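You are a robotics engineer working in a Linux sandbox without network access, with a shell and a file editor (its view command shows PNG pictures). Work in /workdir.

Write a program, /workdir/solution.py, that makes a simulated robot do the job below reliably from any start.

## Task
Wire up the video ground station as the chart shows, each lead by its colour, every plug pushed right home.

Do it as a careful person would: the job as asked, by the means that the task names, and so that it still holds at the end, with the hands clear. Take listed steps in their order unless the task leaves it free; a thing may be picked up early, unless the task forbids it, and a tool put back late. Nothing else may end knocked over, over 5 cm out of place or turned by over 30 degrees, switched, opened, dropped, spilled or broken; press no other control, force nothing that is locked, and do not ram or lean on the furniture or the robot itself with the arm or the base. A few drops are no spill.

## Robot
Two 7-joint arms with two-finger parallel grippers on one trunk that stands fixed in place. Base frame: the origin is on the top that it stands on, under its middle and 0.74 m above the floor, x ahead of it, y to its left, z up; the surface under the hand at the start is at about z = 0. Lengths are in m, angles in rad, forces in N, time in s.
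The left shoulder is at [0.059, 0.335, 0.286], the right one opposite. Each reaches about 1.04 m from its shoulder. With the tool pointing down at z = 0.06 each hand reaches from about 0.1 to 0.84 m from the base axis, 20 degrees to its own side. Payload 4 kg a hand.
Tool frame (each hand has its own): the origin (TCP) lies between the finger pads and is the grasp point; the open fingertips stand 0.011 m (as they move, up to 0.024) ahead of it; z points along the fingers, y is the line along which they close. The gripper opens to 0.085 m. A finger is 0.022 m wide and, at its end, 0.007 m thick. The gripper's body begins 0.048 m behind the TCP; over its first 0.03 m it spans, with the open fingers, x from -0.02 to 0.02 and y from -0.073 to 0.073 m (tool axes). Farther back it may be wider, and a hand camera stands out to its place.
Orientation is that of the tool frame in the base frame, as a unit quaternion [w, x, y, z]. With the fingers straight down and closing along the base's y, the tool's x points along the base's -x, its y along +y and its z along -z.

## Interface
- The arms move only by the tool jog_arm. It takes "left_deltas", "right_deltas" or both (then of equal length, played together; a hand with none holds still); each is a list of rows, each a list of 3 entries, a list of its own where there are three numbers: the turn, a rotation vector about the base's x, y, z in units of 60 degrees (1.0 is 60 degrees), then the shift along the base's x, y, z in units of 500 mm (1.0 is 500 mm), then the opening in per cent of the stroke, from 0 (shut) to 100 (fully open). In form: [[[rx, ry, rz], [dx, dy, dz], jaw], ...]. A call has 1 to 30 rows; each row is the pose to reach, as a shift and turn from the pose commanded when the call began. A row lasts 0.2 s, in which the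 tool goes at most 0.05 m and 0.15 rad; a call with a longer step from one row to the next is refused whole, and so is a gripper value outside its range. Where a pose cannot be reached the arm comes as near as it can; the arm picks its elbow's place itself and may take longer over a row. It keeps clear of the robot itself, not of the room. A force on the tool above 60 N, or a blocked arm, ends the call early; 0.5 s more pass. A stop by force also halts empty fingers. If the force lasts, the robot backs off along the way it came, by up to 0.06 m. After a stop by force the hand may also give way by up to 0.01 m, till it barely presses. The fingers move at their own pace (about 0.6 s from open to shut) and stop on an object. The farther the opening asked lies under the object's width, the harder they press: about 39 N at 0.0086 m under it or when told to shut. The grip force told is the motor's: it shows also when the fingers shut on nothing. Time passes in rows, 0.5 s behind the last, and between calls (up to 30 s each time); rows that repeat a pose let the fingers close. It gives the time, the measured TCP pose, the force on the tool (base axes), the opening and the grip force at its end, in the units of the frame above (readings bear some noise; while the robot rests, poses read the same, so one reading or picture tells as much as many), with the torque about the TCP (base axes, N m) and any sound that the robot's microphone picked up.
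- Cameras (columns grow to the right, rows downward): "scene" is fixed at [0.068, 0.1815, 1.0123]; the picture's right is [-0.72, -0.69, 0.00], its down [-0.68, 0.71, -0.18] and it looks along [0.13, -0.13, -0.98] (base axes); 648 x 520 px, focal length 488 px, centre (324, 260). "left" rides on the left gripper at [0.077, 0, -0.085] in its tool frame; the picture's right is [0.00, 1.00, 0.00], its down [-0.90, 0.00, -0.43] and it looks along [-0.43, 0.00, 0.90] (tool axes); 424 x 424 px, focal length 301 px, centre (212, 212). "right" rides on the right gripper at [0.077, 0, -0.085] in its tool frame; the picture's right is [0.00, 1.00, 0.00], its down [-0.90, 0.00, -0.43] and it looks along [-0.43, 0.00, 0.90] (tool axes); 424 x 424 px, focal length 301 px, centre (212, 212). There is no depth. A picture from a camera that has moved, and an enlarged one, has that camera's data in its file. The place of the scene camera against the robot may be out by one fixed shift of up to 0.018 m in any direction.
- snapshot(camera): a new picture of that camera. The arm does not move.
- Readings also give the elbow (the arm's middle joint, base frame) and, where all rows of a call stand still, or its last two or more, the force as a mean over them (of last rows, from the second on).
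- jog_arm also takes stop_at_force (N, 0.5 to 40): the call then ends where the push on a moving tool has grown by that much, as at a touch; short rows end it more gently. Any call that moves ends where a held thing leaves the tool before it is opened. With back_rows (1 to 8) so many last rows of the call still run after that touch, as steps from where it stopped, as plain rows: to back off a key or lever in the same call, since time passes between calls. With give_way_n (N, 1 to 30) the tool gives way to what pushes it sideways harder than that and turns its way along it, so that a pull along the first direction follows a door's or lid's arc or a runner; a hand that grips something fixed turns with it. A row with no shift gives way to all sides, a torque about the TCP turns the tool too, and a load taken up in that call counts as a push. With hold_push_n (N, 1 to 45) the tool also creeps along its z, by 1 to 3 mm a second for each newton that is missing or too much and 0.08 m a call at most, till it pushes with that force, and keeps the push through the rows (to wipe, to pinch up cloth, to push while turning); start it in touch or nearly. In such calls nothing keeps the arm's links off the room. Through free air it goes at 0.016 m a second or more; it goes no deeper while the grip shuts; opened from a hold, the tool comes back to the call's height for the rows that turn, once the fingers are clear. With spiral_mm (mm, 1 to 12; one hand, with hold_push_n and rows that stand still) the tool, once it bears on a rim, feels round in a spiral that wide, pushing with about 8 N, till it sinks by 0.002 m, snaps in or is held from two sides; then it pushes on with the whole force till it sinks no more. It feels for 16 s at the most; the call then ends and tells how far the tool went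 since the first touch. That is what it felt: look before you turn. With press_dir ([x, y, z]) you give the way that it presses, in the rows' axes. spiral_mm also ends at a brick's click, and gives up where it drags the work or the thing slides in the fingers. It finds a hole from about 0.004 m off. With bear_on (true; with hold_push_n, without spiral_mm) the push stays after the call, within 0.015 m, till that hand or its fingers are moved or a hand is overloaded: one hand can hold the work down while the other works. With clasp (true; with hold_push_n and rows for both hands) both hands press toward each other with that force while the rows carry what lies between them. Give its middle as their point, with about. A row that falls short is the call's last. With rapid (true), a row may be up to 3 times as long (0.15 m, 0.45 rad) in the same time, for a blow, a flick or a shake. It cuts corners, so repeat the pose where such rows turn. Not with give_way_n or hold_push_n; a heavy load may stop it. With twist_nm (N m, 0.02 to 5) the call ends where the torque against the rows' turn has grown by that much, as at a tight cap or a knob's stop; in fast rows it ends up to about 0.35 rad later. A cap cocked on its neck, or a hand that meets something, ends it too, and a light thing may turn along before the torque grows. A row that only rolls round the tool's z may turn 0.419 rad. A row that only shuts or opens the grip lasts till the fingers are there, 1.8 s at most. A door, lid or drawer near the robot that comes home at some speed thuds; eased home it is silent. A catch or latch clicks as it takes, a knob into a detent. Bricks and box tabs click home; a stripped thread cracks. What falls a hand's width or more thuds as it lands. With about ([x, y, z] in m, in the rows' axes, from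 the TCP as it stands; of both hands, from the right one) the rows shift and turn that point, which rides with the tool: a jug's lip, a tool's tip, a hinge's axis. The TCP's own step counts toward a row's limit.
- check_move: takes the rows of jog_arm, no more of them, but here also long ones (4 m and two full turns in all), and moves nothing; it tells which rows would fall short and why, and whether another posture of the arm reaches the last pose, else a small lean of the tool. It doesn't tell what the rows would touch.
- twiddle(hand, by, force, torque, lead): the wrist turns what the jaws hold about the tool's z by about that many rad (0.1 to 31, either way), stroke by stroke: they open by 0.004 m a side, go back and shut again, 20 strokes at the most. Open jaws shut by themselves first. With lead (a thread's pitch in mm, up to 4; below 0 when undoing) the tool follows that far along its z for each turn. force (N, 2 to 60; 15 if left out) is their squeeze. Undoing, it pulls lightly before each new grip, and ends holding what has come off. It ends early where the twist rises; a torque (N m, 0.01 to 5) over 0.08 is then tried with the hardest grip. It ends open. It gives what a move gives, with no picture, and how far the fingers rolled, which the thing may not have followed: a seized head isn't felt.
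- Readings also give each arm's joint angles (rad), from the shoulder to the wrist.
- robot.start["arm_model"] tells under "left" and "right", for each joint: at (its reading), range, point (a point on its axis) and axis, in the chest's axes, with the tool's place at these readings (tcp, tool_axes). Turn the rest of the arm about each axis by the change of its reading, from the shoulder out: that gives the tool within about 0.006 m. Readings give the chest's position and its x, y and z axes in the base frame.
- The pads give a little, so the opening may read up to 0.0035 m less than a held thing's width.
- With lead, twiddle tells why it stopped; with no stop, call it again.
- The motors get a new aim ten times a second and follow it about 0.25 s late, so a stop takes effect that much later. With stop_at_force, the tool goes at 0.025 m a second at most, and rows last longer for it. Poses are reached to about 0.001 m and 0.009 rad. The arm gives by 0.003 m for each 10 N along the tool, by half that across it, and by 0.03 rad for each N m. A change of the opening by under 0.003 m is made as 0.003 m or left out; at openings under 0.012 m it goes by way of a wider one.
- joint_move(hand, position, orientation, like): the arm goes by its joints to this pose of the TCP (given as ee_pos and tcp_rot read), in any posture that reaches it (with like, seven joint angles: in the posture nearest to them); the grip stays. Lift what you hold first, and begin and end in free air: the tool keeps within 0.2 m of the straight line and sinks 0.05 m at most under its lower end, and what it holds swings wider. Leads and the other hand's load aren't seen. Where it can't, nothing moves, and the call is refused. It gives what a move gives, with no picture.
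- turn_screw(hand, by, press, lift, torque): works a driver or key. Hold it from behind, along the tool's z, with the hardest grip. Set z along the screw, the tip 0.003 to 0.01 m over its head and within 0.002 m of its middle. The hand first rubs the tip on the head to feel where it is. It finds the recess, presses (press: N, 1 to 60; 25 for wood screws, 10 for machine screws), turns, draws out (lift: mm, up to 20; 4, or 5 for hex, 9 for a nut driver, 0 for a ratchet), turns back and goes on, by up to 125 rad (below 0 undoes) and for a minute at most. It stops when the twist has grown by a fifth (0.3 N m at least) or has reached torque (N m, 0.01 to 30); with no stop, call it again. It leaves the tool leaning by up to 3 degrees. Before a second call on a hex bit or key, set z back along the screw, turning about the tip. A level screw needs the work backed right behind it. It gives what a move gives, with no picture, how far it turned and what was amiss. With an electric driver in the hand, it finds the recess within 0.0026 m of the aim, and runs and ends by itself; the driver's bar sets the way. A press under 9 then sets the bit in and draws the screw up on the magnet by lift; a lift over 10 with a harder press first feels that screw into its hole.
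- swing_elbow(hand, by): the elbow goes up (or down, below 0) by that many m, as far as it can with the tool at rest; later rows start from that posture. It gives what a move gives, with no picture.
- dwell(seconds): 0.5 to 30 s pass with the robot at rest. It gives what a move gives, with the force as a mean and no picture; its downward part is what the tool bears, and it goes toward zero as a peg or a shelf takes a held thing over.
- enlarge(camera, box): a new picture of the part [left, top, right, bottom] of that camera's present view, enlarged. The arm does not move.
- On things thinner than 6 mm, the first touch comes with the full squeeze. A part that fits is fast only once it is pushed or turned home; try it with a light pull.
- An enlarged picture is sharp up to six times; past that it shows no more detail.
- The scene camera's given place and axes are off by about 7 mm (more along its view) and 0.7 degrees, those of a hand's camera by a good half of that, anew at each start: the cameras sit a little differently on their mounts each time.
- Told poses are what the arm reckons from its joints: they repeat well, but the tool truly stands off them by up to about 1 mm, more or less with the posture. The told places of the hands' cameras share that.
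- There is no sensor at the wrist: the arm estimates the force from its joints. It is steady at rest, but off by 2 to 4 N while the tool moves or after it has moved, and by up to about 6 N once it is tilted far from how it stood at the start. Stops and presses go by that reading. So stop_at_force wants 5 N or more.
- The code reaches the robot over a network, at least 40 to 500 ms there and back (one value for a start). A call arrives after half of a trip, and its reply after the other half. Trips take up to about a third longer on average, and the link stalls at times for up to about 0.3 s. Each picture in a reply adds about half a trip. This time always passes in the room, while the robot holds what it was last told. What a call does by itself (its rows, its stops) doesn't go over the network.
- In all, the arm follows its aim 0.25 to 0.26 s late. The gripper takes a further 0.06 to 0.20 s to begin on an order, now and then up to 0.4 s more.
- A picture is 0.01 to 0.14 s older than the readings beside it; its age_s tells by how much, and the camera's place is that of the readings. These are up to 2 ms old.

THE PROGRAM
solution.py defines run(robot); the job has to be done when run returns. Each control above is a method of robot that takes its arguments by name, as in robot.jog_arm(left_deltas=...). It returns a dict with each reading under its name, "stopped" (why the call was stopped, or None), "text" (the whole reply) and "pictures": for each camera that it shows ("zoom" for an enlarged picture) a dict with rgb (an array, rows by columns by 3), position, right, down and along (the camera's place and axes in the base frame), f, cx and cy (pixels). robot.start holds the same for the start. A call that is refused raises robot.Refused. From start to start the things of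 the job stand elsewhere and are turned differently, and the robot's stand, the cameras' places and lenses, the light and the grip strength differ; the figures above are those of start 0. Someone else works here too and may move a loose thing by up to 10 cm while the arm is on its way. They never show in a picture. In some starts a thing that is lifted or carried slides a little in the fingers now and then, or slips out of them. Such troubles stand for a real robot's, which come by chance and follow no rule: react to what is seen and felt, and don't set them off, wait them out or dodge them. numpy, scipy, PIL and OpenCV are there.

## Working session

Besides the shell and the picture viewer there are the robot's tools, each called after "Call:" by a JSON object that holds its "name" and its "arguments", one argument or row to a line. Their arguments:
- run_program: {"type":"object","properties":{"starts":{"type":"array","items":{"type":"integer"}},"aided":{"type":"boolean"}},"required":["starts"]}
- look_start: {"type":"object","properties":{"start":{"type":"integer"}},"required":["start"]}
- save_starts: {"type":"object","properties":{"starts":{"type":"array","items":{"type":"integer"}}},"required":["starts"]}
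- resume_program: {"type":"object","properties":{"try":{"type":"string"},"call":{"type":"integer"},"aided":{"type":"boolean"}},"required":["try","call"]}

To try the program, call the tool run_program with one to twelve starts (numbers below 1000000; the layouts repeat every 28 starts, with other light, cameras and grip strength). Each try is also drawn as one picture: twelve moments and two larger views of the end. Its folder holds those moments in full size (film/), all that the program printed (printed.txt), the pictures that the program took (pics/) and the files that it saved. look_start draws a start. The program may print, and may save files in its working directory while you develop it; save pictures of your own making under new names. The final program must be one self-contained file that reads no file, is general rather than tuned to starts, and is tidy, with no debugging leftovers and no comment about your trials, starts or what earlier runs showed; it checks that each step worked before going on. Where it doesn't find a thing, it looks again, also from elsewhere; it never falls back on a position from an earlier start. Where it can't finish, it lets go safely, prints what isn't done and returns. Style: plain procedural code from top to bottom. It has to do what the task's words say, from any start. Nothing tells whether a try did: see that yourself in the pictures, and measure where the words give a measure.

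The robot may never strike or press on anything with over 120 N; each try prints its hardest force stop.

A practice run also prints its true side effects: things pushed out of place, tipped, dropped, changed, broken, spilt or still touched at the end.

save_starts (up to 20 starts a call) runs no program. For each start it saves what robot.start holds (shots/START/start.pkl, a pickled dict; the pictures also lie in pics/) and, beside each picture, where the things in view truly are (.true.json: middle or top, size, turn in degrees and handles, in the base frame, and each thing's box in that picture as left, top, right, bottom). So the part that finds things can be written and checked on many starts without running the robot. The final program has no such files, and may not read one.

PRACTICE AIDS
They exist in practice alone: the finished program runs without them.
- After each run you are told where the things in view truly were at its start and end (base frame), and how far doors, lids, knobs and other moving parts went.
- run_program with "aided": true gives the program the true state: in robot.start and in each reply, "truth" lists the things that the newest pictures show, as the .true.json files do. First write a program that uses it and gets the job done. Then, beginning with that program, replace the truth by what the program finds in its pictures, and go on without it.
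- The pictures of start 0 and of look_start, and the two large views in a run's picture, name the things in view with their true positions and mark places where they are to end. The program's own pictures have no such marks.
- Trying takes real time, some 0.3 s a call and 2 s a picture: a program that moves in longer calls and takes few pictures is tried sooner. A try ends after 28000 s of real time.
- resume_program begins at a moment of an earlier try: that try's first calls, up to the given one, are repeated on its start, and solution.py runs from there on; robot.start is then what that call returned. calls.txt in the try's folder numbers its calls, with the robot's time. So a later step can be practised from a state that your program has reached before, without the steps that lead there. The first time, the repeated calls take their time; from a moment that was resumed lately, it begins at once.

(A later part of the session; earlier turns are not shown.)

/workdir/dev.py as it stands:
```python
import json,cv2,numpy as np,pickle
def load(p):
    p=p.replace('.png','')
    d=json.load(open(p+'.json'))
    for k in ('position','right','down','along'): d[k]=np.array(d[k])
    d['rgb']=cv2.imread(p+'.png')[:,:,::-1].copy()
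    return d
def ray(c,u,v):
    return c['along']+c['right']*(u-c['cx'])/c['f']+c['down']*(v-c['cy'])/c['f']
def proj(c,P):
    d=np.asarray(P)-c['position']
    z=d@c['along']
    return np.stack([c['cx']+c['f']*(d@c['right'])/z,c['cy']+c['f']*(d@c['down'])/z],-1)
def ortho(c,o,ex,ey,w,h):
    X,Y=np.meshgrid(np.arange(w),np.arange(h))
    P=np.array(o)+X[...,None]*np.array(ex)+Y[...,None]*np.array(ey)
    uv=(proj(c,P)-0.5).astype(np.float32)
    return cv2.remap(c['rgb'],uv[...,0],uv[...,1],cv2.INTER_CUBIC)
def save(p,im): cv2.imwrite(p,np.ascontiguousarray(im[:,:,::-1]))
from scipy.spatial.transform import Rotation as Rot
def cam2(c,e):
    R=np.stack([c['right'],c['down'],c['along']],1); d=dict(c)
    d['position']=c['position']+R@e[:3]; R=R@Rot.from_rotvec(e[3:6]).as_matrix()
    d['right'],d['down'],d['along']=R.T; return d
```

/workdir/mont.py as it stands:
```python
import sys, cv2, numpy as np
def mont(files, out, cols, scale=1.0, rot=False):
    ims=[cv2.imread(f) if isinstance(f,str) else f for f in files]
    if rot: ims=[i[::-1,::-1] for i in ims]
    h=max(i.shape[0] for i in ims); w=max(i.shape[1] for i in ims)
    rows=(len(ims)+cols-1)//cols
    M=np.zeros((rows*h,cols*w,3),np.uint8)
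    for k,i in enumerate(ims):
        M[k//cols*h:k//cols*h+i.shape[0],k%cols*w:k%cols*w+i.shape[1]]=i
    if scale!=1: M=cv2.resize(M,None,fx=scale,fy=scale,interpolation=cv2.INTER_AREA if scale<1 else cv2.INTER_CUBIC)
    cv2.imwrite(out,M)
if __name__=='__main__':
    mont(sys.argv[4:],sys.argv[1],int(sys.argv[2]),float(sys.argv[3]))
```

```bash
cd /workdir; sed -E 's/\[(-?[0-9.]+, ){6}-?[0-9.]+\] \[[^]]*\]//' runs/007_start0/printed.txt | grep -v -E "^(left_|chest|right_(tcp|ft|fin|joint|elb))" | cut -c1-330
```

```text
go left [0.33 0.25 0.58] -> [0.3448, 0.2393, 0.5432] [-0.005 -0.007 -0.051] [-0.2, -1.2, -0.4] 0.0853    1.5
go right [0.25 0.05 0.15] -> [0.2498, 0.0501, 0.1502] [-0.004  0.001 -0.002] [0.3, 0.5, -0.9] 0.0853    1.4
go right [0.218  0.1156 0.0765] -> [0.2171, 0.1159, 0.076] [-0.004 -0.002  0.007] [-2.5, -0.1, 1.0] 0.0299    1.7
go right [0.218  0.1156 0.0265] -> [0.2181, 0.1158, 0.0262] [-0.002 -0.001  0.002] [-0.8, 0.7, 0.4] 0.0299    0.6
go right [0.218  0.1156 0.0265] -> [0.2177, 0.1157, 0.0269] [-0.002 -0.001  0.002] [-0.5, 0.2, 0.3] 0.012    1.0
go right [0.218  0.1156 0.0565] -> [0.2179, 0.1155, 0.0569] [-0.004 -0.002  0.002] [-0.1, 0.5, -0.6] 0.012    1.2
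go right [0.3356 0.125  0.0685] -> [0.3354, 0.1247, 0.0685] [-0.004 -0.001  0.004] [-0.9, 1.0, 0.4] 0.012    3.5
    [([0.201, 0.173, 0.006], -54.0, 90), ([0.345, 0.125, 0.047], -89.0, 90)]
OFFSET 0 0
go right [0.3516 0.125  0.0685] -> [0.3511, 0.1251, 0.0678] [0.002 0.001 0.004] [-0.9, 0.6, -0.1] 0.012    1.7
go right [0.3626 0.125  0.0685] -> [0.3602, 0.1246, 0.069] [-0.002  0.005  0.002] [-7.0, -0.3, 2.2] 0.012    2.9
    [([0.201, 0.173, 0.006], -54.0, 90), ([0.369, 0.125, 0.048], -90.0, 90)]
go right [0.3516 0.125  0.0685] -> [0.3522, 0.1252, 0.0688] [-0.    -0.001  0.004] [-1.3, -0.3, 0.8] 0.012    1.1
OFFSET 1 0
go right [0.3516 0.126  0.0685] -> [0.3521, 0.1253, 0.0688] [0.002 0.001 0.004] [-1.2, -0.3, 0.8] 0.012    0.7
go right [0.3626 0.126  0.0685] -> [0.357, 0.1257, 0.0686] [-0.002  0.009  0.004] [-10.3, -3.1, 2.4] 0.012    1.9
    [([0.201, 0.173, 0.006], -54.0, 90), ([0.366, 0.126, 0.048], -90.0, 90)]
go right [0.3516 0.126  0.0685] -> [0.3523, 0.1262, 0.0683] [-0.    -0.001  0.004] [-1.0, -0.2, -1.2] 0.012    0.9
OFFSET 2 0
go right [0.3516 0.127  0.0685] -> [0.3518, 0.1272, 0.0684] [0.002 0.001 0.004] [-1.4, -1.3, 0.0] 0.012    0.8
go right [0.3626 0.127  0.0685] -> [0.3561, 0.1277, 0.0682] [-0.001  0.009  0.006] [-3.6, 0.4, -1.3] 0.012   stopped in row 6 (right hand): the force on the tool changed by as much as was asked; the commanded pose now lies on the row's line, as far along as the tool got 2.0
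    [([0.201, 0.173, 0.006], -54.0, 90), ([0.365, 0.128, 0.047], -90.0, 90)]
go right [0.3516 0.127  0.0685] -> [0.3521, 0.1265, 0.0691] [ 0.    -0.003 -0.004] [-1.4, 1.1, 0.4] 0.012    0.9
OFFSET 3 0
go right [0.3516 0.128  0.0685] -> [0.3513, 0.1273, 0.069] [ 0.    -0.003 -0.004] [-1.3, 0.9, 0.8] 0.012    0.9
go right [0.3626 0.128  0.0685] -> [0.3559, 0.1285, 0.0686] [-0.004  0.001 -0.002] [-1.6, -0.9, -0.4] 0.012   stopped in row 6 (right hand): the force on the tool changed by as much as was asked; the commanded pose now lies on the row's line, as far along as the tool got 2.8
    [([0.201, 0.173, 0.006], -54.0, 90), ([0.365, 0.128, 0.048], -90.0, 90)]
go right [0.3516 0.128  0.0685] -> [0.3515, 0.1271, 0.0692] [ 0.002 -0.005 -0.004] [0.1, 0.5, 0.6] 0.012    1.1
OFFSET 4 0
go right [0.3516 0.129  0.0685] -> [0.3516, 0.1272, 0.0689] [ 0.002 -0.005 -0.004] [0.1, 0.5, 0.6] 0.012    0.6
go right [0.3626 0.129  0.0685] -> [0.3559, 0.1283, 0.0685] [ 0.006 -0.003  0.001] [-2.4, -0.9, 0.2] 0.012   stopped in row 6 (right hand): the force on the tool changed by as much as was asked; the commanded pose now lies on the row's line, as far along as the tool got 2.0
    [([0.201, 0.173, 0.006], -54.0, 90), ([0.365, 0.128, 0.048], -90.0, 90)]
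go right [0.3516 0.129  0.0685] -> [0.3514, 0.1285, 0.0689] [-0.002 -0.009  0.002] [-0.5, 1.6, 0.1] 0.012    1.0
OFFSET -2 0
go right [0.3516 0.123  0.0685] -> [0.3516, 0.1226, 0.0693] [ 0.    -0.009  0.   ] [-0.1, 1.5, -0.6] 0.012    0.9
go right [0.3626 0.123  0.0685] -> [0.3599, 0.1245, 0.0685] [ 0.001 -0.003  0.006] [-5.2, 2.0, 1.6] 0.012    2.4
    [([0.201, 0.173, 0.006], -54.0, 90), ([0.368, 0.125, 0.048], -90.0, 90)]
go right [0.3516 0.123  0.0685] -> [0.3518, 0.1225, 0.0687] [ 0.    -0.011  0.   ] [0.0, 1.6, 0.3] 0.012    0.9
OFFSET -3 0
go right [0.3516 0.122  0.0685] -> [0.3515, 0.1209, 0.0686] [ 0.    -0.009  0.   ] [-0.5, 0.5, 0.1] 0.012    0.8
go right [0.3626 0.122  0.0685] -> [0.3559, 0.1219, 0.0682] [-0.004  0.001  0.004] [-0.2, 0.4, 0.8] 0.012   stopped in row 6 (right hand): the force on the tool changed by as much as was asked; the commanded pose now lies on the row's line, as far along as the tool got 2.6
    [([0.201, 0.173, 0.006], -54.0, 90), ([0.365, 0.122, 0.047], -90.0, 90)]
go right [0.3516 0.122  0.0685] -> [0.3514, 0.1217, 0.0697] [ 0.002 -0.007 -0.004] [-0.4, 0.0, -0.8] 0.012    1.2
OFFSET 0 2
go right [0.3516 0.125  0.0705] -> [0.3514, 0.1248, 0.0708] [ 0.001 -0.005 -0.006] [-1.0, 1.1, 0.6] 0.012    1.0
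go right [0.3626 0.125  0.0705] -> [0.3577, 0.1247, 0.069] [ 0.002 -0.001 -0.002] [-1.0, 1.7, -4.1] 0.012   stopped in row 6 (right hand): the force on the tool changed by as much as was asked; the commanded pose now lies on the row's line, as far along as the tool got 2.7
    [([0.201, 0.173, 0.006], -55.0, 90), ([0.366, 0.125, 0.048], -90.0, 90)]
go right [0.3516 0.125  0.0705] -> [0.3515, 0.1253, 0.0732] [ 0.001 -0.009 -0.006] [0.1, 1.2, 0.6] 0.012    1.0
OFFSET 0 3
go right [0.3516 0.125  0.0715] -> [0.3513, 0.1253, 0.0737] [-0.001 -0.009 -0.006] [-0.7, 0.6, 0.0] 0.012    1.0
go right [0.3626 0.125  0.0715] -> [0.3557, 0.1251, 0.0736] [-0.003 -0.003 -0.006] [-2.5, 1.5, -0.4] 0.012   stopped in row 6 (right hand): the force on the tool changed by as much as was asked; the commanded pose now lies on the row's line, as far along as the tool got 2.2
    [([0.201, 0.173, 0.006], -55.0, 90), ([0.365, 0.125, 0.053], -90.0, 90)]
go right [0.3516 0.125  0.0715] -> [0.3526, 0.1248, 0.0718] [ 0.004 -0.013  0.002] [0.1, 0.2, 0.1] 0.012    0.9
OFFSET 0 -2
go right [0.3516 0.125  0.0665] -> [0.3519, 0.1253, 0.0664] [ 0.002 -0.011  0.004] [-1.7, 1.1, 0.3] 0.012    0.9
go right [0.3626 0.125  0.0665] -> [0.3562, 0.1248, 0.067] [ 0.001 -0.001  0.006] [-1.8, 1.2, -1.3] 0.012   stopped in row 6 (right hand): the force on the tool changed by as much as was asked; the commanded pose now lies on the row's line, as far along as the tool got 2.6
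    [([0.201, 0.173, 0.006], -55.0, 90), ([0.365, 0.125, 0.046], -90.0, 90)]
go right [0.3516 0.125  0.0665] -> [0.3521, 0.1251, 0.0659] [ 0.002 -0.003 -0.004] [-0.1, -0.2, -1.0] 0.012    0.9
OFFSET 0 -3
go right [0.3516 0.125  0.0655] -> [0.352, 0.1251, 0.0648] [ 0.002 -0.003 -0.004] [0.3, 0.9, -0.6] 0.012    0.8
go right [0.3626 0.125  0.0655] -> [0.3561, 0.1256, 0.0649] [-0.     0.007  0.002] [-1.4, 1.1, 0.4] 0.012   stopped in row 6 (right hand): the force on the tool changed by as much as was asked; the commanded pose now lies on the row's line, as far along as the tool got 1.8
    [([0.201, 0.173, 0.006], -55.0, 90), ([0.365, 0.126, 0.044], -90.0, 90)]
go right [0.3516 0.125  0.0655] -> [0.352, 0.1243, 0.0657] [-0.001 -0.005 -0.008] [-0.3, 0.6, 1.0] 0.012    0.9
OFFSET 0 -4
go right [0.3516 0.125  0.0645] -> [0.3521, 0.1245, 0.0643] [-0.001 -0.005 -0.008] [-0.6, 0.4, 0.6] 0.012    0.8
go right [0.3626 0.125  0.0645] -> [0.3563, 0.1256, 0.064] [-0.002  0.005 -0.004] [-9.6, -0.9, 1.1] 0.012    2.0
    [([0.201, 0.173, 0.006], -55.0, 90), ([0.365, 0.125, 0.043], -90.0, 90)]
go right [0.3516 0.125  0.0645] -> [0.3518, 0.1239, 0.0646] [ 0.001 -0.011 -0.006] [-0.1, -0.5, -0.3] 0.012    1.0
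go right [0.3536 0.129  0.0695] -> [0.3542, 0.1288, 0.0697] [ 0.001 -0.009 -0.006] [-0.9, 0.5, -2.0] 0.012    1.3
t: 64.2
right_ee_pos: [0.3703, 0.1245, 0.0696]
right_wrist_force: [-2.2, -0.2, -0.7]
right_mean force: [-8.69, 0.73, 0.73]
right_width: 0.012
right joints allow a turn about the tool's z of: [5.934, -1.745]
the right tool went since the first touch: [0.0146, -0.0043, 0.0001]
heard: snap
stopped in row 5 (right hand): it sank and bears again, or is held from two sides; the commanded pose is now the measured one
    [([0.201, 0.173, 0.006], -55.0, 90), ([0.378, 0.125, 0.049], -90.0, 88)]
go right [0.3683 0.1245 0.0696] -> [0.3703, 0.1245, 0.0695] [-0.     0.031  0.004] [1.1, 0.9, -1.6] 0.012    0.7
    [([0.201, 0.173, 0.006], -55.0, 90), ([0.378, 0.125, 0.049], -90.0, 88)]
go right [0.3663 0.1245 0.0696] -> [0.3702, 0.1245, 0.0694] [0.002 0.027 0.002] [5.1, 2.3, -2.8] 0.012    0.8
    [([0.201, 0.173, 0.006], -55.0, 90), ([0.378, 0.125, 0.049], -90.0, 88)]
go right [0.3643 0.1245 0.0696] -> [0.3698, 0.1245, 0.0694] [0.002 0.027 0.002] [6.8, 2.7, -3.0] 0.012    0.7
    [([0.201, 0.173, 0.006], -55.0, 90), ([0.378, 0.125, 0.049], -90.0, 89)]
go right [0.3623 0.1245 0.0696] -> [0.368, 0.1245, 0.0697] [0.002 0.027 0.002] [6.7, 3.2, -2.4] 0.012    1.3
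    [([0.201, 0.173, 0.006], -55.0, 90), ([0.376, 0.125, 0.049], -90.0, 88)]
go right [0.3603 0.1245 0.0696] -> [0.3618, 0.1246, 0.0698] [-0.     0.031  0.004] [2.6, 1.3, 0.3] 0.012    1.4
    [([0.201, 0.173, 0.006], -55.0, 90), ([0.37, 0.125, 0.049], -90.0, 88)]
go right [0.3583 0.1245 0.0696] -> [0.3587, 0.1246, 0.0698] [-0.002  0.035  0.004] [-0.6, 0.1, -0.1] 0.012  pop  1.3
    [([0.201, 0.173, 0.006], -55.0, 90), ([0.366, 0.125, 0.049], -90.0, 88)]
go right [0.3563 0.1245 0.0696] -> [0.3567, 0.1246, 0.0698] [-0.002  0.035  0.004] [-0.7, 1.3, -0.6] 0.012    1.1
    [([0.201, 0.173, 0.006], -55.0, 90), ([0.365, 0.125, 0.049], -90.0, 88)]
go right [0.3516 0.125  0.0685] -> [0.352, 0.125, 0.0687] [-0.002  0.035  0.004] [-1.6, 0.8, -0.6] 0.012    1.2
go right [0.3756 0.125  0.0685] -> [0.3663, 0.1248, 0.0701] [-0.009  0.047  0.005] [-15.9, -5.3, 6.4] 0.012    4.2
    [([0.201, 0.173, 0.006], -55.0, 90), ([0.374, 0.125, 0.049], -90.0, 87)]
t: 76.4
right_ee_pos: [0.3663, 0.1248, 0.0701]
right_wrist_force: [-15.9, -5.3, 6.4]
right_width: 0.012
right joints allow a turn about the tool's z of: [5.934, -1.745]
```

```bash
cd /workdir; python3 - <<'E'
from mont import mont
import glob,cv2
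f=[f'shots/{s}/pics/000_{h}.png' for s in range(28) for h in ('left','right')]
mont([cv2.imread(x)[:230][::-1,::-1] for x in f],'v/a.png',6,0.76)
E
```

```text
(no output)
```

View /workdir/v/a.png

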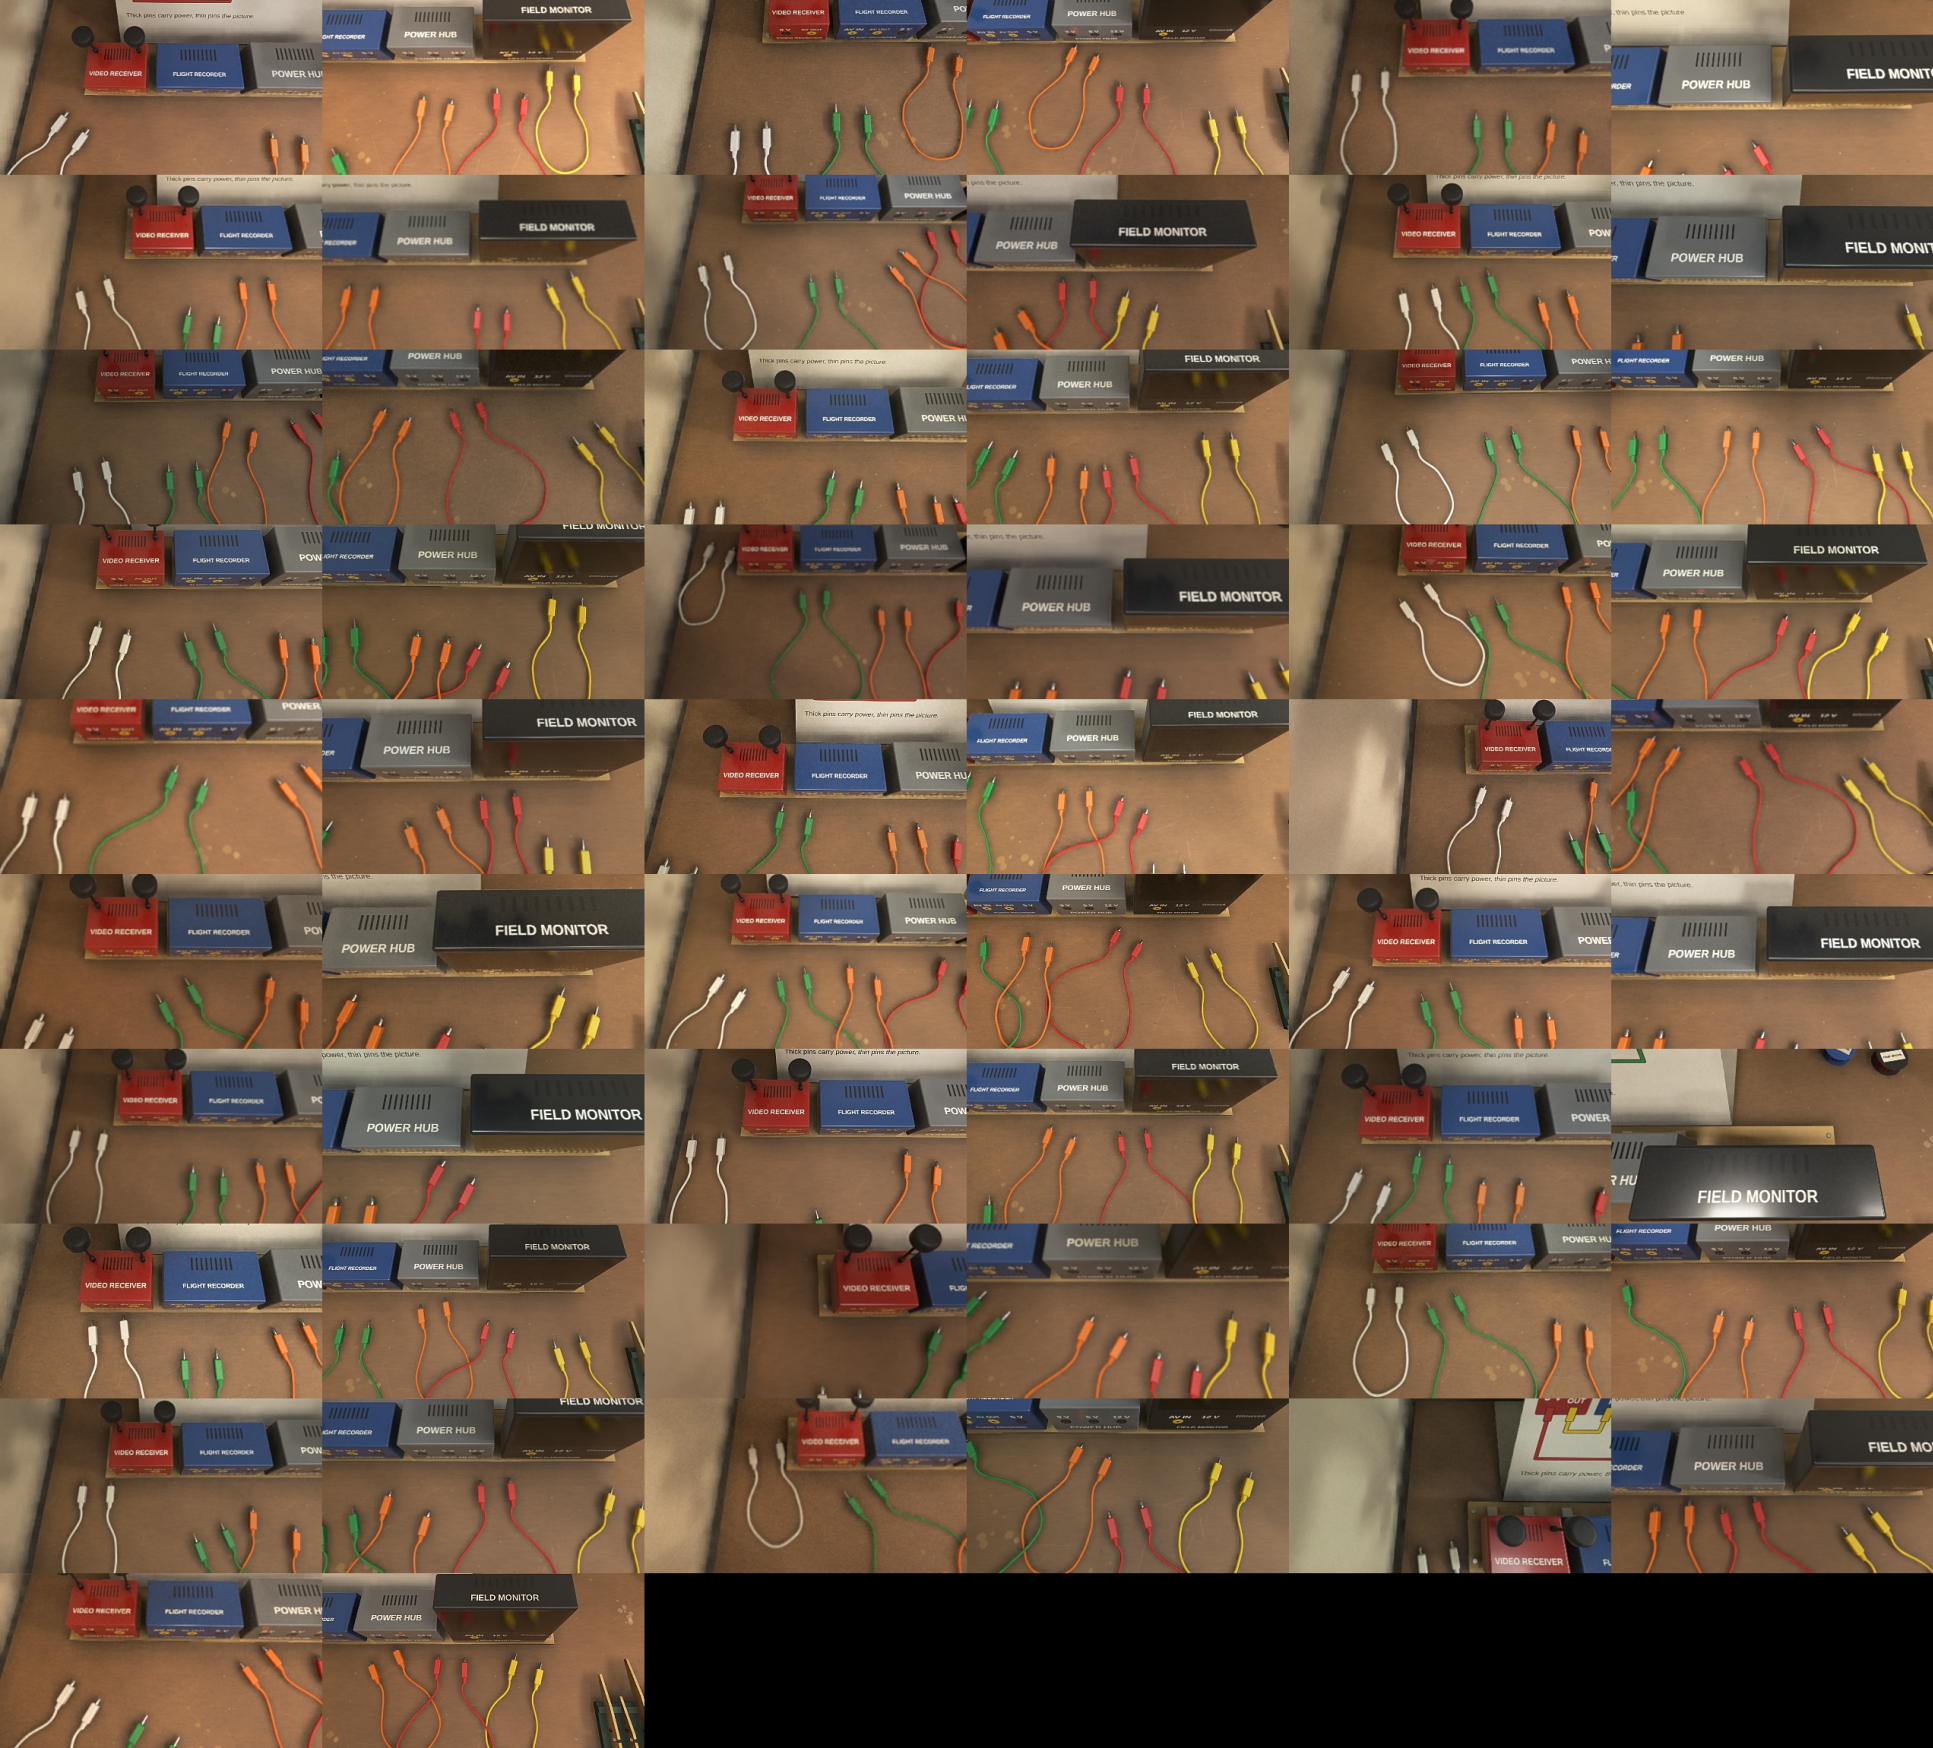

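```bash
cd /workdir; python3 - <<'E'
from dev import *
from mont import mont
e=pickle.load(open('e0.pkl','rb'))
ims=[]
def grid(im,a0,b0,px,st=0.02):
    im=im.copy()
    for u in range(0,im.shape[1],int(round(st/px))): cv2.line(im,(u,0),(u,2000),(0,255,255),1); cv2.putText(im,f'{a0(u):.2f}',(u,14),0,0.4,(0,0,255))
    for v in range(0,im.shape[0],int(round(st/px))): cv2.line(im,(0,v),(2000,v),(0,255,255),1); cv2.putText(im,f'{b0(v):.2f}',(0,v),0,0.4,(0,0,255))
    return im[:,:,::-1]
px=0.0005
c=cam2(load('runs/004_start0/pics/019_right'),e)
ims.append(grid(ortho(c,[0.52,0.54,0],[0,-px,0],[-px,0,0],640,640),lambda u:0.54-u*px,lambda v:0.52-v*px,px))
c2=cam2(load('runs/004_start0/pics/016_right'),e)
ims.append(grid(ortho(c2,[0.64,0.54,0],[0,-px,0],[-px,0,0],640,640),lambda u:0.54-u*px,lambda v:0.64-v*px,px))
ims.append(grid(ortho(c,[0.448,0.42,0.24],[0,-px,0],[0,0,-px],640,640),lambda u:0.42-u*px,lambda v:0.24-v*px,px))
c3=load('runs/003_start0/pics/002_left')
ims.append(grid(ortho(c3,[0.448,0.42,0.24],[0,-px,0],[0,0,-px],640,640),lambda u:0.42-u*px,lambda v:0.24-v*px,px))
c4=cam2(load('runs/006_start0/pics/043_right'),e)
ims.append(grid(ortho(c4,[-0.04,0.0,0.24],[px,0,0],[0,0,-px],640,640),lambda u:-0.04+u*px,lambda v:0.24-v*px,px))
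ims.append(grid(ortho(c4,[0.24,0.26,0.28],[px,0,0],[0,0,-px],640,640),lambda u:0.24+u*px,lambda v:0.28-v*px,px))
mont(ims,'v/a.png',3)
E
```

```text
(no output)
```

View /workdir/v/a.png

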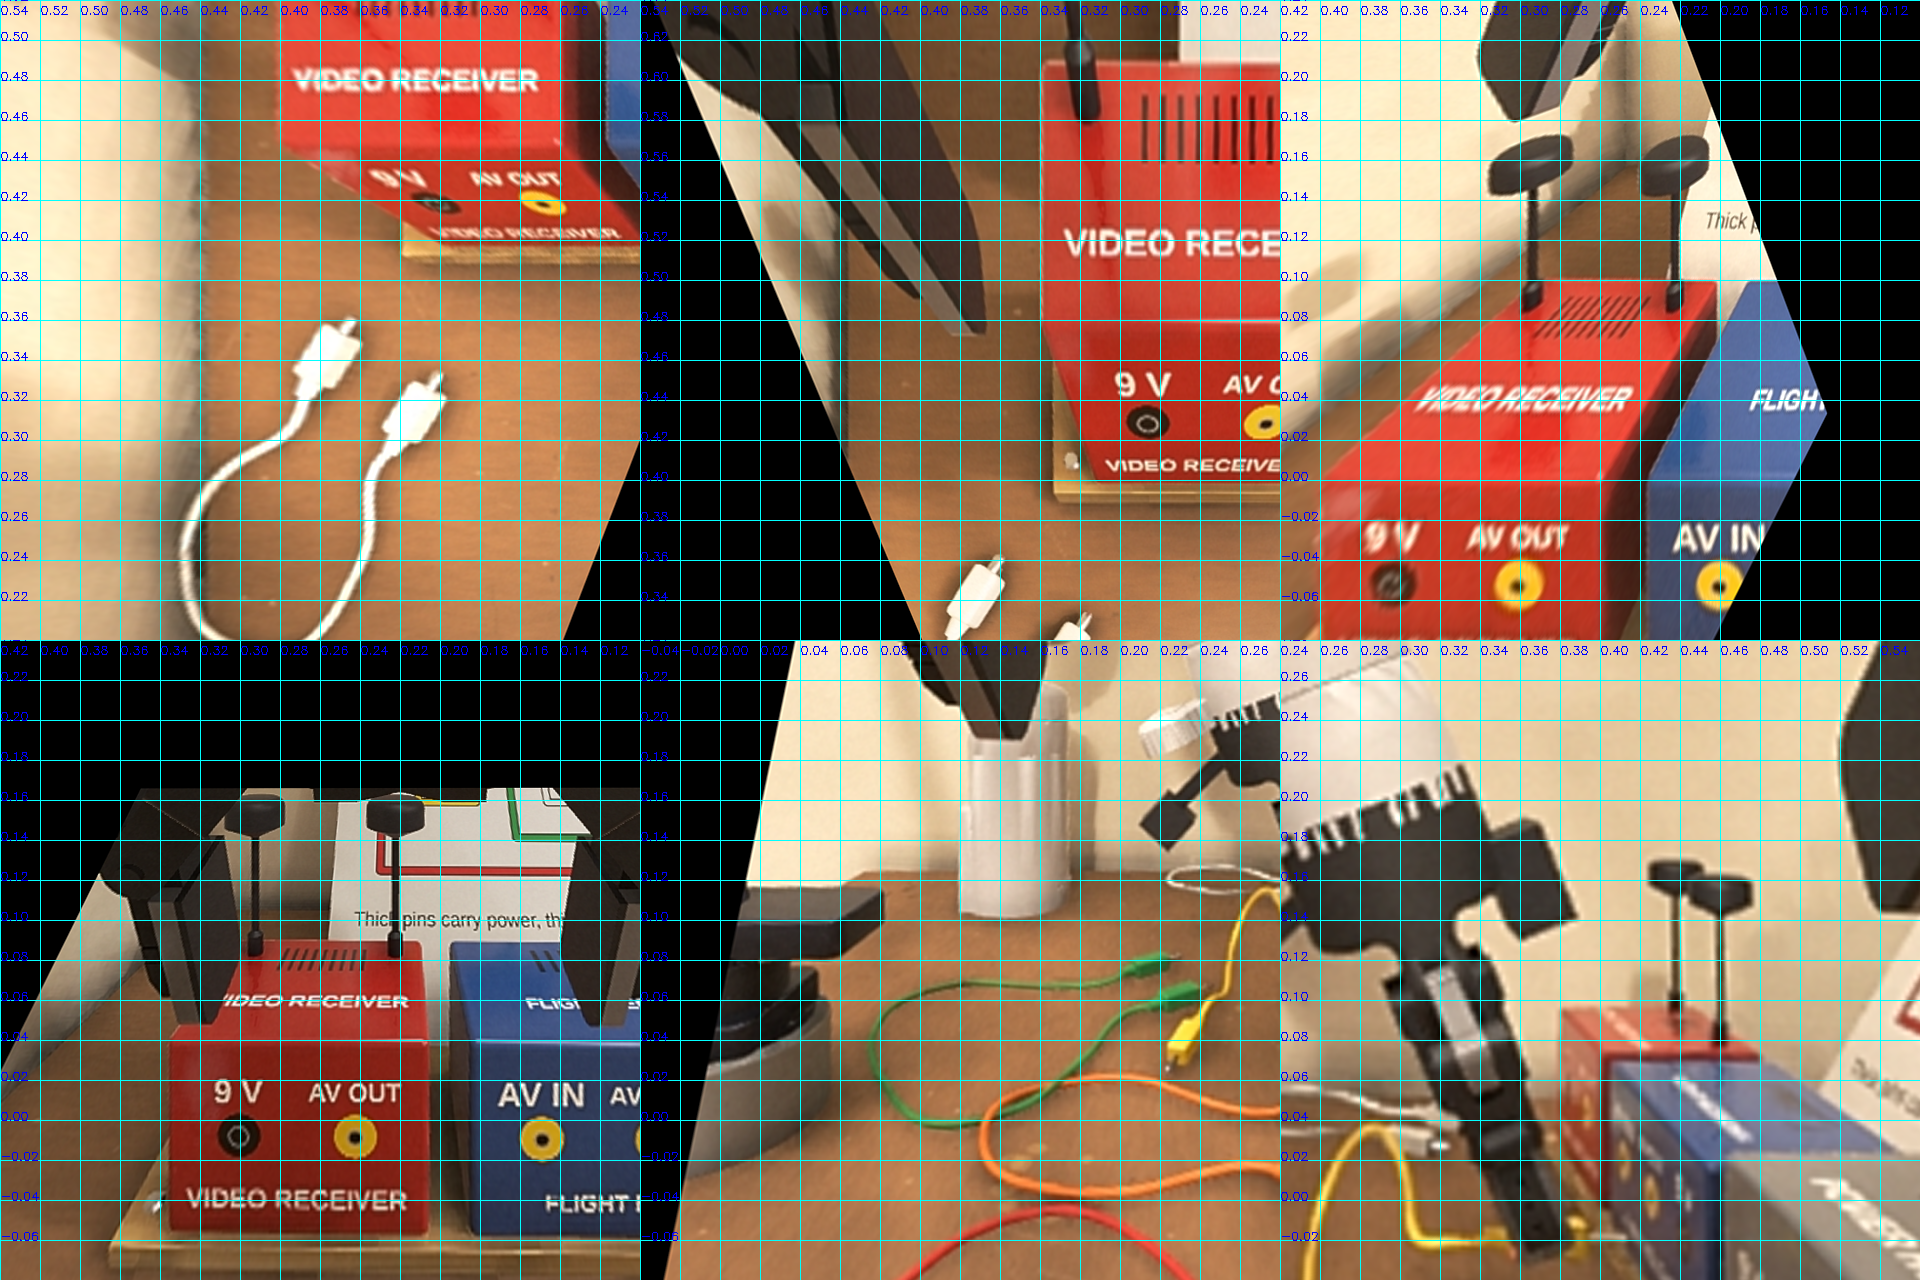

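```bash
cd /workdir; ls; cat dev.py; cat lib0.py; cat ik0.py; cat m3.py; cat mont.py
```

```text
dev.py
e0.pkl
ik0.py
lib0.py
m1.py
m2.py
m3.py
mont.py
pics
runs
shots
solution.py
start0
v
import json,cv2,numpy as np,pickle
def load(p):
    p=p.replace('.png','')
    d=json.load(open(p+'.json'))
    for k in ('position','right','down','along'): d[k]=np.array(d[k])
    d['rgb']=cv2.imread(p+'.png')[:,:,::-1].copy()
    return d
def ray(c,u,v):
    return c['along']+c['right']*(u-c['cx'])/c['f']+c['down']*(v-c['cy'])/c['f']
def proj(c,P):
    d=np.asarray(P)-c['position']
    z=d@c['along']
    return np.stack([c['cx']+c['f']*(d@c['right'])/z,c['cy']+c['f']*(d@c['down'])/z],-1)
def ortho(c,o,ex,ey,w,h):
    X,Y=np.meshgrid(np.arange(w),np.arange(h))
    P=np.array(o)+X[...,None]*np.array(ex)+Y[...,None]*np.array(ey)
    uv=(proj(c,P)-0.5).astype(np.float32)
    return cv2.remap(c['rgb'],uv[...,0],uv[...,1],cv2.INTER_CUBIC)
def save(p,im): cv2.imwrite(p,np.ascontiguousarray(im[:,:,::-1]))
from scipy.spatial.transform import Rotation as Rot
def cam2(c,e):
    R=np.stack([c['right'],c['down'],c['along']],1); d=dict(c)
    d['position']=c['position']+R@e[:3]; R=R@Rot.from_rotvec(e[3:6]).as_matrix()
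    d['right'],d['down'],d['along']=R.T; return d
import numpy as np, cv2, pickle, time
from scipy.spatial.transform import Rotation as Rot
def quatR(q): return Rot.from_quat([q[1],q[2],q[3],q[0]]).as_matrix()
DOWN=np.diag([-1.,1,-1])
def toolR(yaw,tilt,roll=0):
    return Rot.from_euler('z',yaw).as_matrix()@Rot.from_euler('x',roll).as_matrix()@Rot.from_euler('y',-tilt).as_matrix()@DOWN
S={}
def init(robot):
    r=robot.start
    for h in ('left','right'): S[h]=(np.array(r[h+'_ee_pos']),quatR(r[h+'_tcp_rot']))
def go(robot,hand,p,R,jaw,step=0.04,**kw):
    p0,R0=S[hand]; p=np.array(p,float)
    d=p-p0; w=Rot.from_matrix(R@R0.T).as_rotvec()
    n=int(max(1,np.ceil(np.linalg.norm(d)/step),np.ceil(np.linalg.norm(w)/0.13)))
    rows=[[list(w*k/n/(np.pi/3)),list(d*k/n/0.5),jaw] for k in range(1,n+1)]
    t=time.time()
    r=robot.jog_arm(**{hand+'_deltas':rows},**kw)
    S[hand]=(np.array(r[hand+'_ee_pos']),quatR(r[hand+'_tcp_rot'])) if r['stopped'] else (p,R)
    print('go',hand,np.round(p,4),'->',r[hand+'_ee_pos'],np.round(Rot.from_matrix(quatR(r[hand+'_tcp_rot'])@R.T).as_rotvec(),3),r[hand+'_wrist_force'],r[hand+'_width'],r[hand+'_joint angles'],r[hand+'_elbow'],r.get('heard',''),r['stopped'] or '',round(time.time()-t,1))
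    return r
def pick(robot,hand,C,yaw,T):
    a=np.array([np.cos(yaw),np.sin(yaw),0]); R=toolR(yaw,T)
    G=np.array(C)-a*0.002; G[2]=0.0235*np.cos(T)+0.011*abs(np.sin(T))+0.0012; G-=a*(G[2]-0.006)*np.tan(T)
    go(robot,hand,G+[0,0,0.05],R,35)
    go(robot,hand,G,R,35)
    go(robot,hand,G,R,0)
    go(robot,hand,G+[0,0,0.03],R,0)
    return G,R
def truth(robot,col):
    r=robot.snapshot(camera='scene')
    print([(t['centre'],t.get('yaw'),t.get('tilt')) for t in r['truth'] if col in t['name'] and 'plug' in t['name']])
import pickle,re,numpy as np
from lib0 import *
d=pickle.load(open('shots/0/start.pkl','rb'))
chest=np.array(d['chest position'])
def fk(h,q):
    m=d['arm_model'][h]; R=np.eye(3); t=np.zeros(3); P=[];A=[]
    for p,a,q0,qi in zip(m['point'],m['axis'],m['at'],q):
        p=R@np.array(p)+t; a=R@np.array(a); a/=np.linalg.norm(a); P.append(p+chest);A.append(a)
        r=Rot.from_rotvec(a*(qi-q0)).as_matrix(); R=r@R; t=r@(t-p)+p
    return R@np.array(m['tcp'])+t+chest,R@np.array(m['tool_axes']).T,np.array(P),np.array(A)
def track(h,q,p,R,W=np.ones(7)):
    p0,R0,_,_=fk(h,q); w=Rot.from_matrix(R@R0.T).as_rotvec(); q=np.array(q,float)
    n=int(max(np.linalg.norm(p-p0)/0.01,np.linalg.norm(w)/0.03))+1
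    for k in list(range(1,n+1))+[n]:
        a,b,P,A=fk(h,q); J=np.vstack([np.cross(A,a-P).T,A.T])
        e=np.r_[p0+(p-p0)*k/n-a,Rot.from_matrix(Rot.from_rotvec(w*k/n).as_matrix()@R0@b.T).as_rotvec()]
        q+=W*(J.T@np.linalg.solve((J*W)@J.T+1e-6*np.eye(6),e))
    return q
if __name__=='__main__':
  for h in ('left','right'):
    a,b,P,A=fk(h,np.zeros(7)); print(h,a.round(4),b.round(3)); print(P.round(4)); print(A.round(3))
  for run in ('004','005','006'):
    Q={h:np.array(d[h+'_joint angles']) for h in ('left','right')}
    for l in open(f'runs/{run}_start0/printed.txt'):
        if not l.startswith('go'): continue
        h=l.split()[1]; ls=[eval(x) for x in re.findall(r'\[[-0-9.]+, [^\]]*\]',l)]
        q=np.array([x for x in ls if len(x)==7][0]); p,R,_,_=fk(h,q)
        if abs(q-Q[h]).max()>0.1:
            print(h,p.round(3),(p-ls[0]).round(4),q,(track(h,Q[h],p,R)-q).round(2))
        Q[h]=q
from dev import *
from scipy.optimize import least_squares
from scipy.spatial.transform import Rotation as Rot
ids='003 005 008 010 012 014 016 019 025 027 029 032 034 036 038 051'.split()
cams=[load(f'runs/004_start0/pics/{i}_right') for i in ids]
Y=[0.282,0.238,0.168,0.124,0.080,0.015,-0.029,-0.073,-0.162,-0.206]
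V=[0,1,1,1,0,0,0,0,1,0]
px=0.0002
g=np.arange(-55,56)*px; rr=np.hypot(*np.meshgrid(g,g))
tv=cv2.GaussianBlur(((rr<0.008)&(rr>0.0025)).astype(np.float32),(0,0),2)
tp=cv2.GaussianBlur((abs(rr-0.0036)<0.0005).astype(np.float32),(0,0),2)[28:-28,28:-28]
obs=[];S=np.array([[0.392,y,0.04] for y in Y])
def cam2(c,e):
    R=np.stack([c['right'],c['down'],c['along']],1); d=dict(c)
    d['position']=c['position']+R@e[:3]; R=R@Rot.from_rotvec(e[3:6]).as_matrix()
    d['right'],d['down'],d['along']=R.T; return d
e=np.zeros(6)
for it in range(2):
  obs=[]
  for k,c0 in enumerate(cams):
    c=cam2(c0,e)
    for j,P in enumerate(S):
        uv=proj(c,P)
        if not (20<uv[0]<404 and 20<uv[1]<404): continue
        o=P+[0,100*px,100*px]
        im=ortho(c,o,[0,-px,0],[0,0,-px],201,201).astype(np.float32)
        if V[j]: f=im[...,1]-im[...,2]; t=tv
        else: f=im.mean(2); t=tp
        r=cv2.matchTemplate(f,t,cv2.TM_CCOEFF_NORMED); _,s,_,(a,b)=cv2.minMaxLoc(r)
        if s<(0.85 if V[j] else 0.7) or min(a,b)==0 or max(a,b)==len(r)-1: continue
        da=0.5*(r[b,a-1]-r[b,a+1])/(r[b,a-1]-2*r[b,a]+r[b,a+1]); db=0.5*(r[b-1,a]-r[b+1,a])/(r[b-1,a]-2*r[b,a]+r[b+1,a])
        Q=o+np.array([0,-px*(a+da+len(t)//2),-px*(b+db+len(t)//2)])
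        obs.append((k,j,proj(c,Q),s))
  def res(x):
    S=x[6:].reshape(-1,3)
    return np.concatenate([proj(cam2(cams[k],x[:6]),S[j])-uv for k,j,uv,s in obs]+[x[:3]/0.004*0.5,x[3:6]/0.007*0.5])
  o=least_squares(res,np.r_[e,S.ravel()],loss='soft_l1',x_scale=0.001)
  e=o.x[:6]; S=o.x[6:].reshape(-1,3)
print(e.round(4)); print(S.round(4)); print(np.diff(S[:,1]).round(4))
r=res(o.x)[:-6].reshape(-1,2)
for (k,j,uv,s),q in zip(obs,r): print(ids[k],j,round(s,2),q.round(2))
pickle.dump(e,open('e0.pkl','wb'))
c=cam2(cams[0],e)
ims=[ortho(cam2(cams[i],e),[S[:,0].mean(),0.36,0.22 if i==0 else 0.10],[0,-0.0004,0],[0,0,-0.0004],1800,550 if i==0 else 250) for i in [0,2,4,6]]
im=np.vstack(ims)
for y in np.arange(-0.35,0.36,0.05):
    u=int((0.36-y)/0.0004); cv2.line(im,(u,0),(u,3000),(0,255,255),1); cv2.putText(im,f'{y:.2f}',(u,20),0,0.5,(0,255,255))
for z in np.arange(0,0.22,0.02):
    v=int((0.22-z)/0.0004); cv2.line(im,(900,v),(1800,v),(0,255,255),1); cv2.putText(im,f'{z:.2f}',(860,v),0,0.5,(0,255,255))
save('v/a.png',im)
import sys, cv2, numpy as np
def mont(files, out, cols, scale=1.0, rot=False):
    ims=[cv2.imread(f) if isinstance(f,str) else f for f in files]
    if rot: ims=[i[::-1,::-1] for i in ims]
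    h=max(i.shape[0] for i in ims); w=max(i.shape[1] for i in ims)
    rows=(len(ims)+cols-1)//cols
    M=np.zeros((rows*h,cols*w,3),np.uint8)
    for k,i in enumerate(ims):
        M[k//cols*h:k//cols*h+i.shape[0],k%cols*w:k%cols*w+i.shape[1]]=i
    if scale!=1: M=cv2.resize(M,None,fx=scale,fy=scale,interpolation=cv2.INTER_AREA if scale<1 else cv2.INTER_CUBIC)
    cv2.imwrite(out,M)
if __name__=='__main__':
    mont(sys.argv[4:],sys.argv[1],int(sys.argv[2]),float(sys.argv[3]))
```

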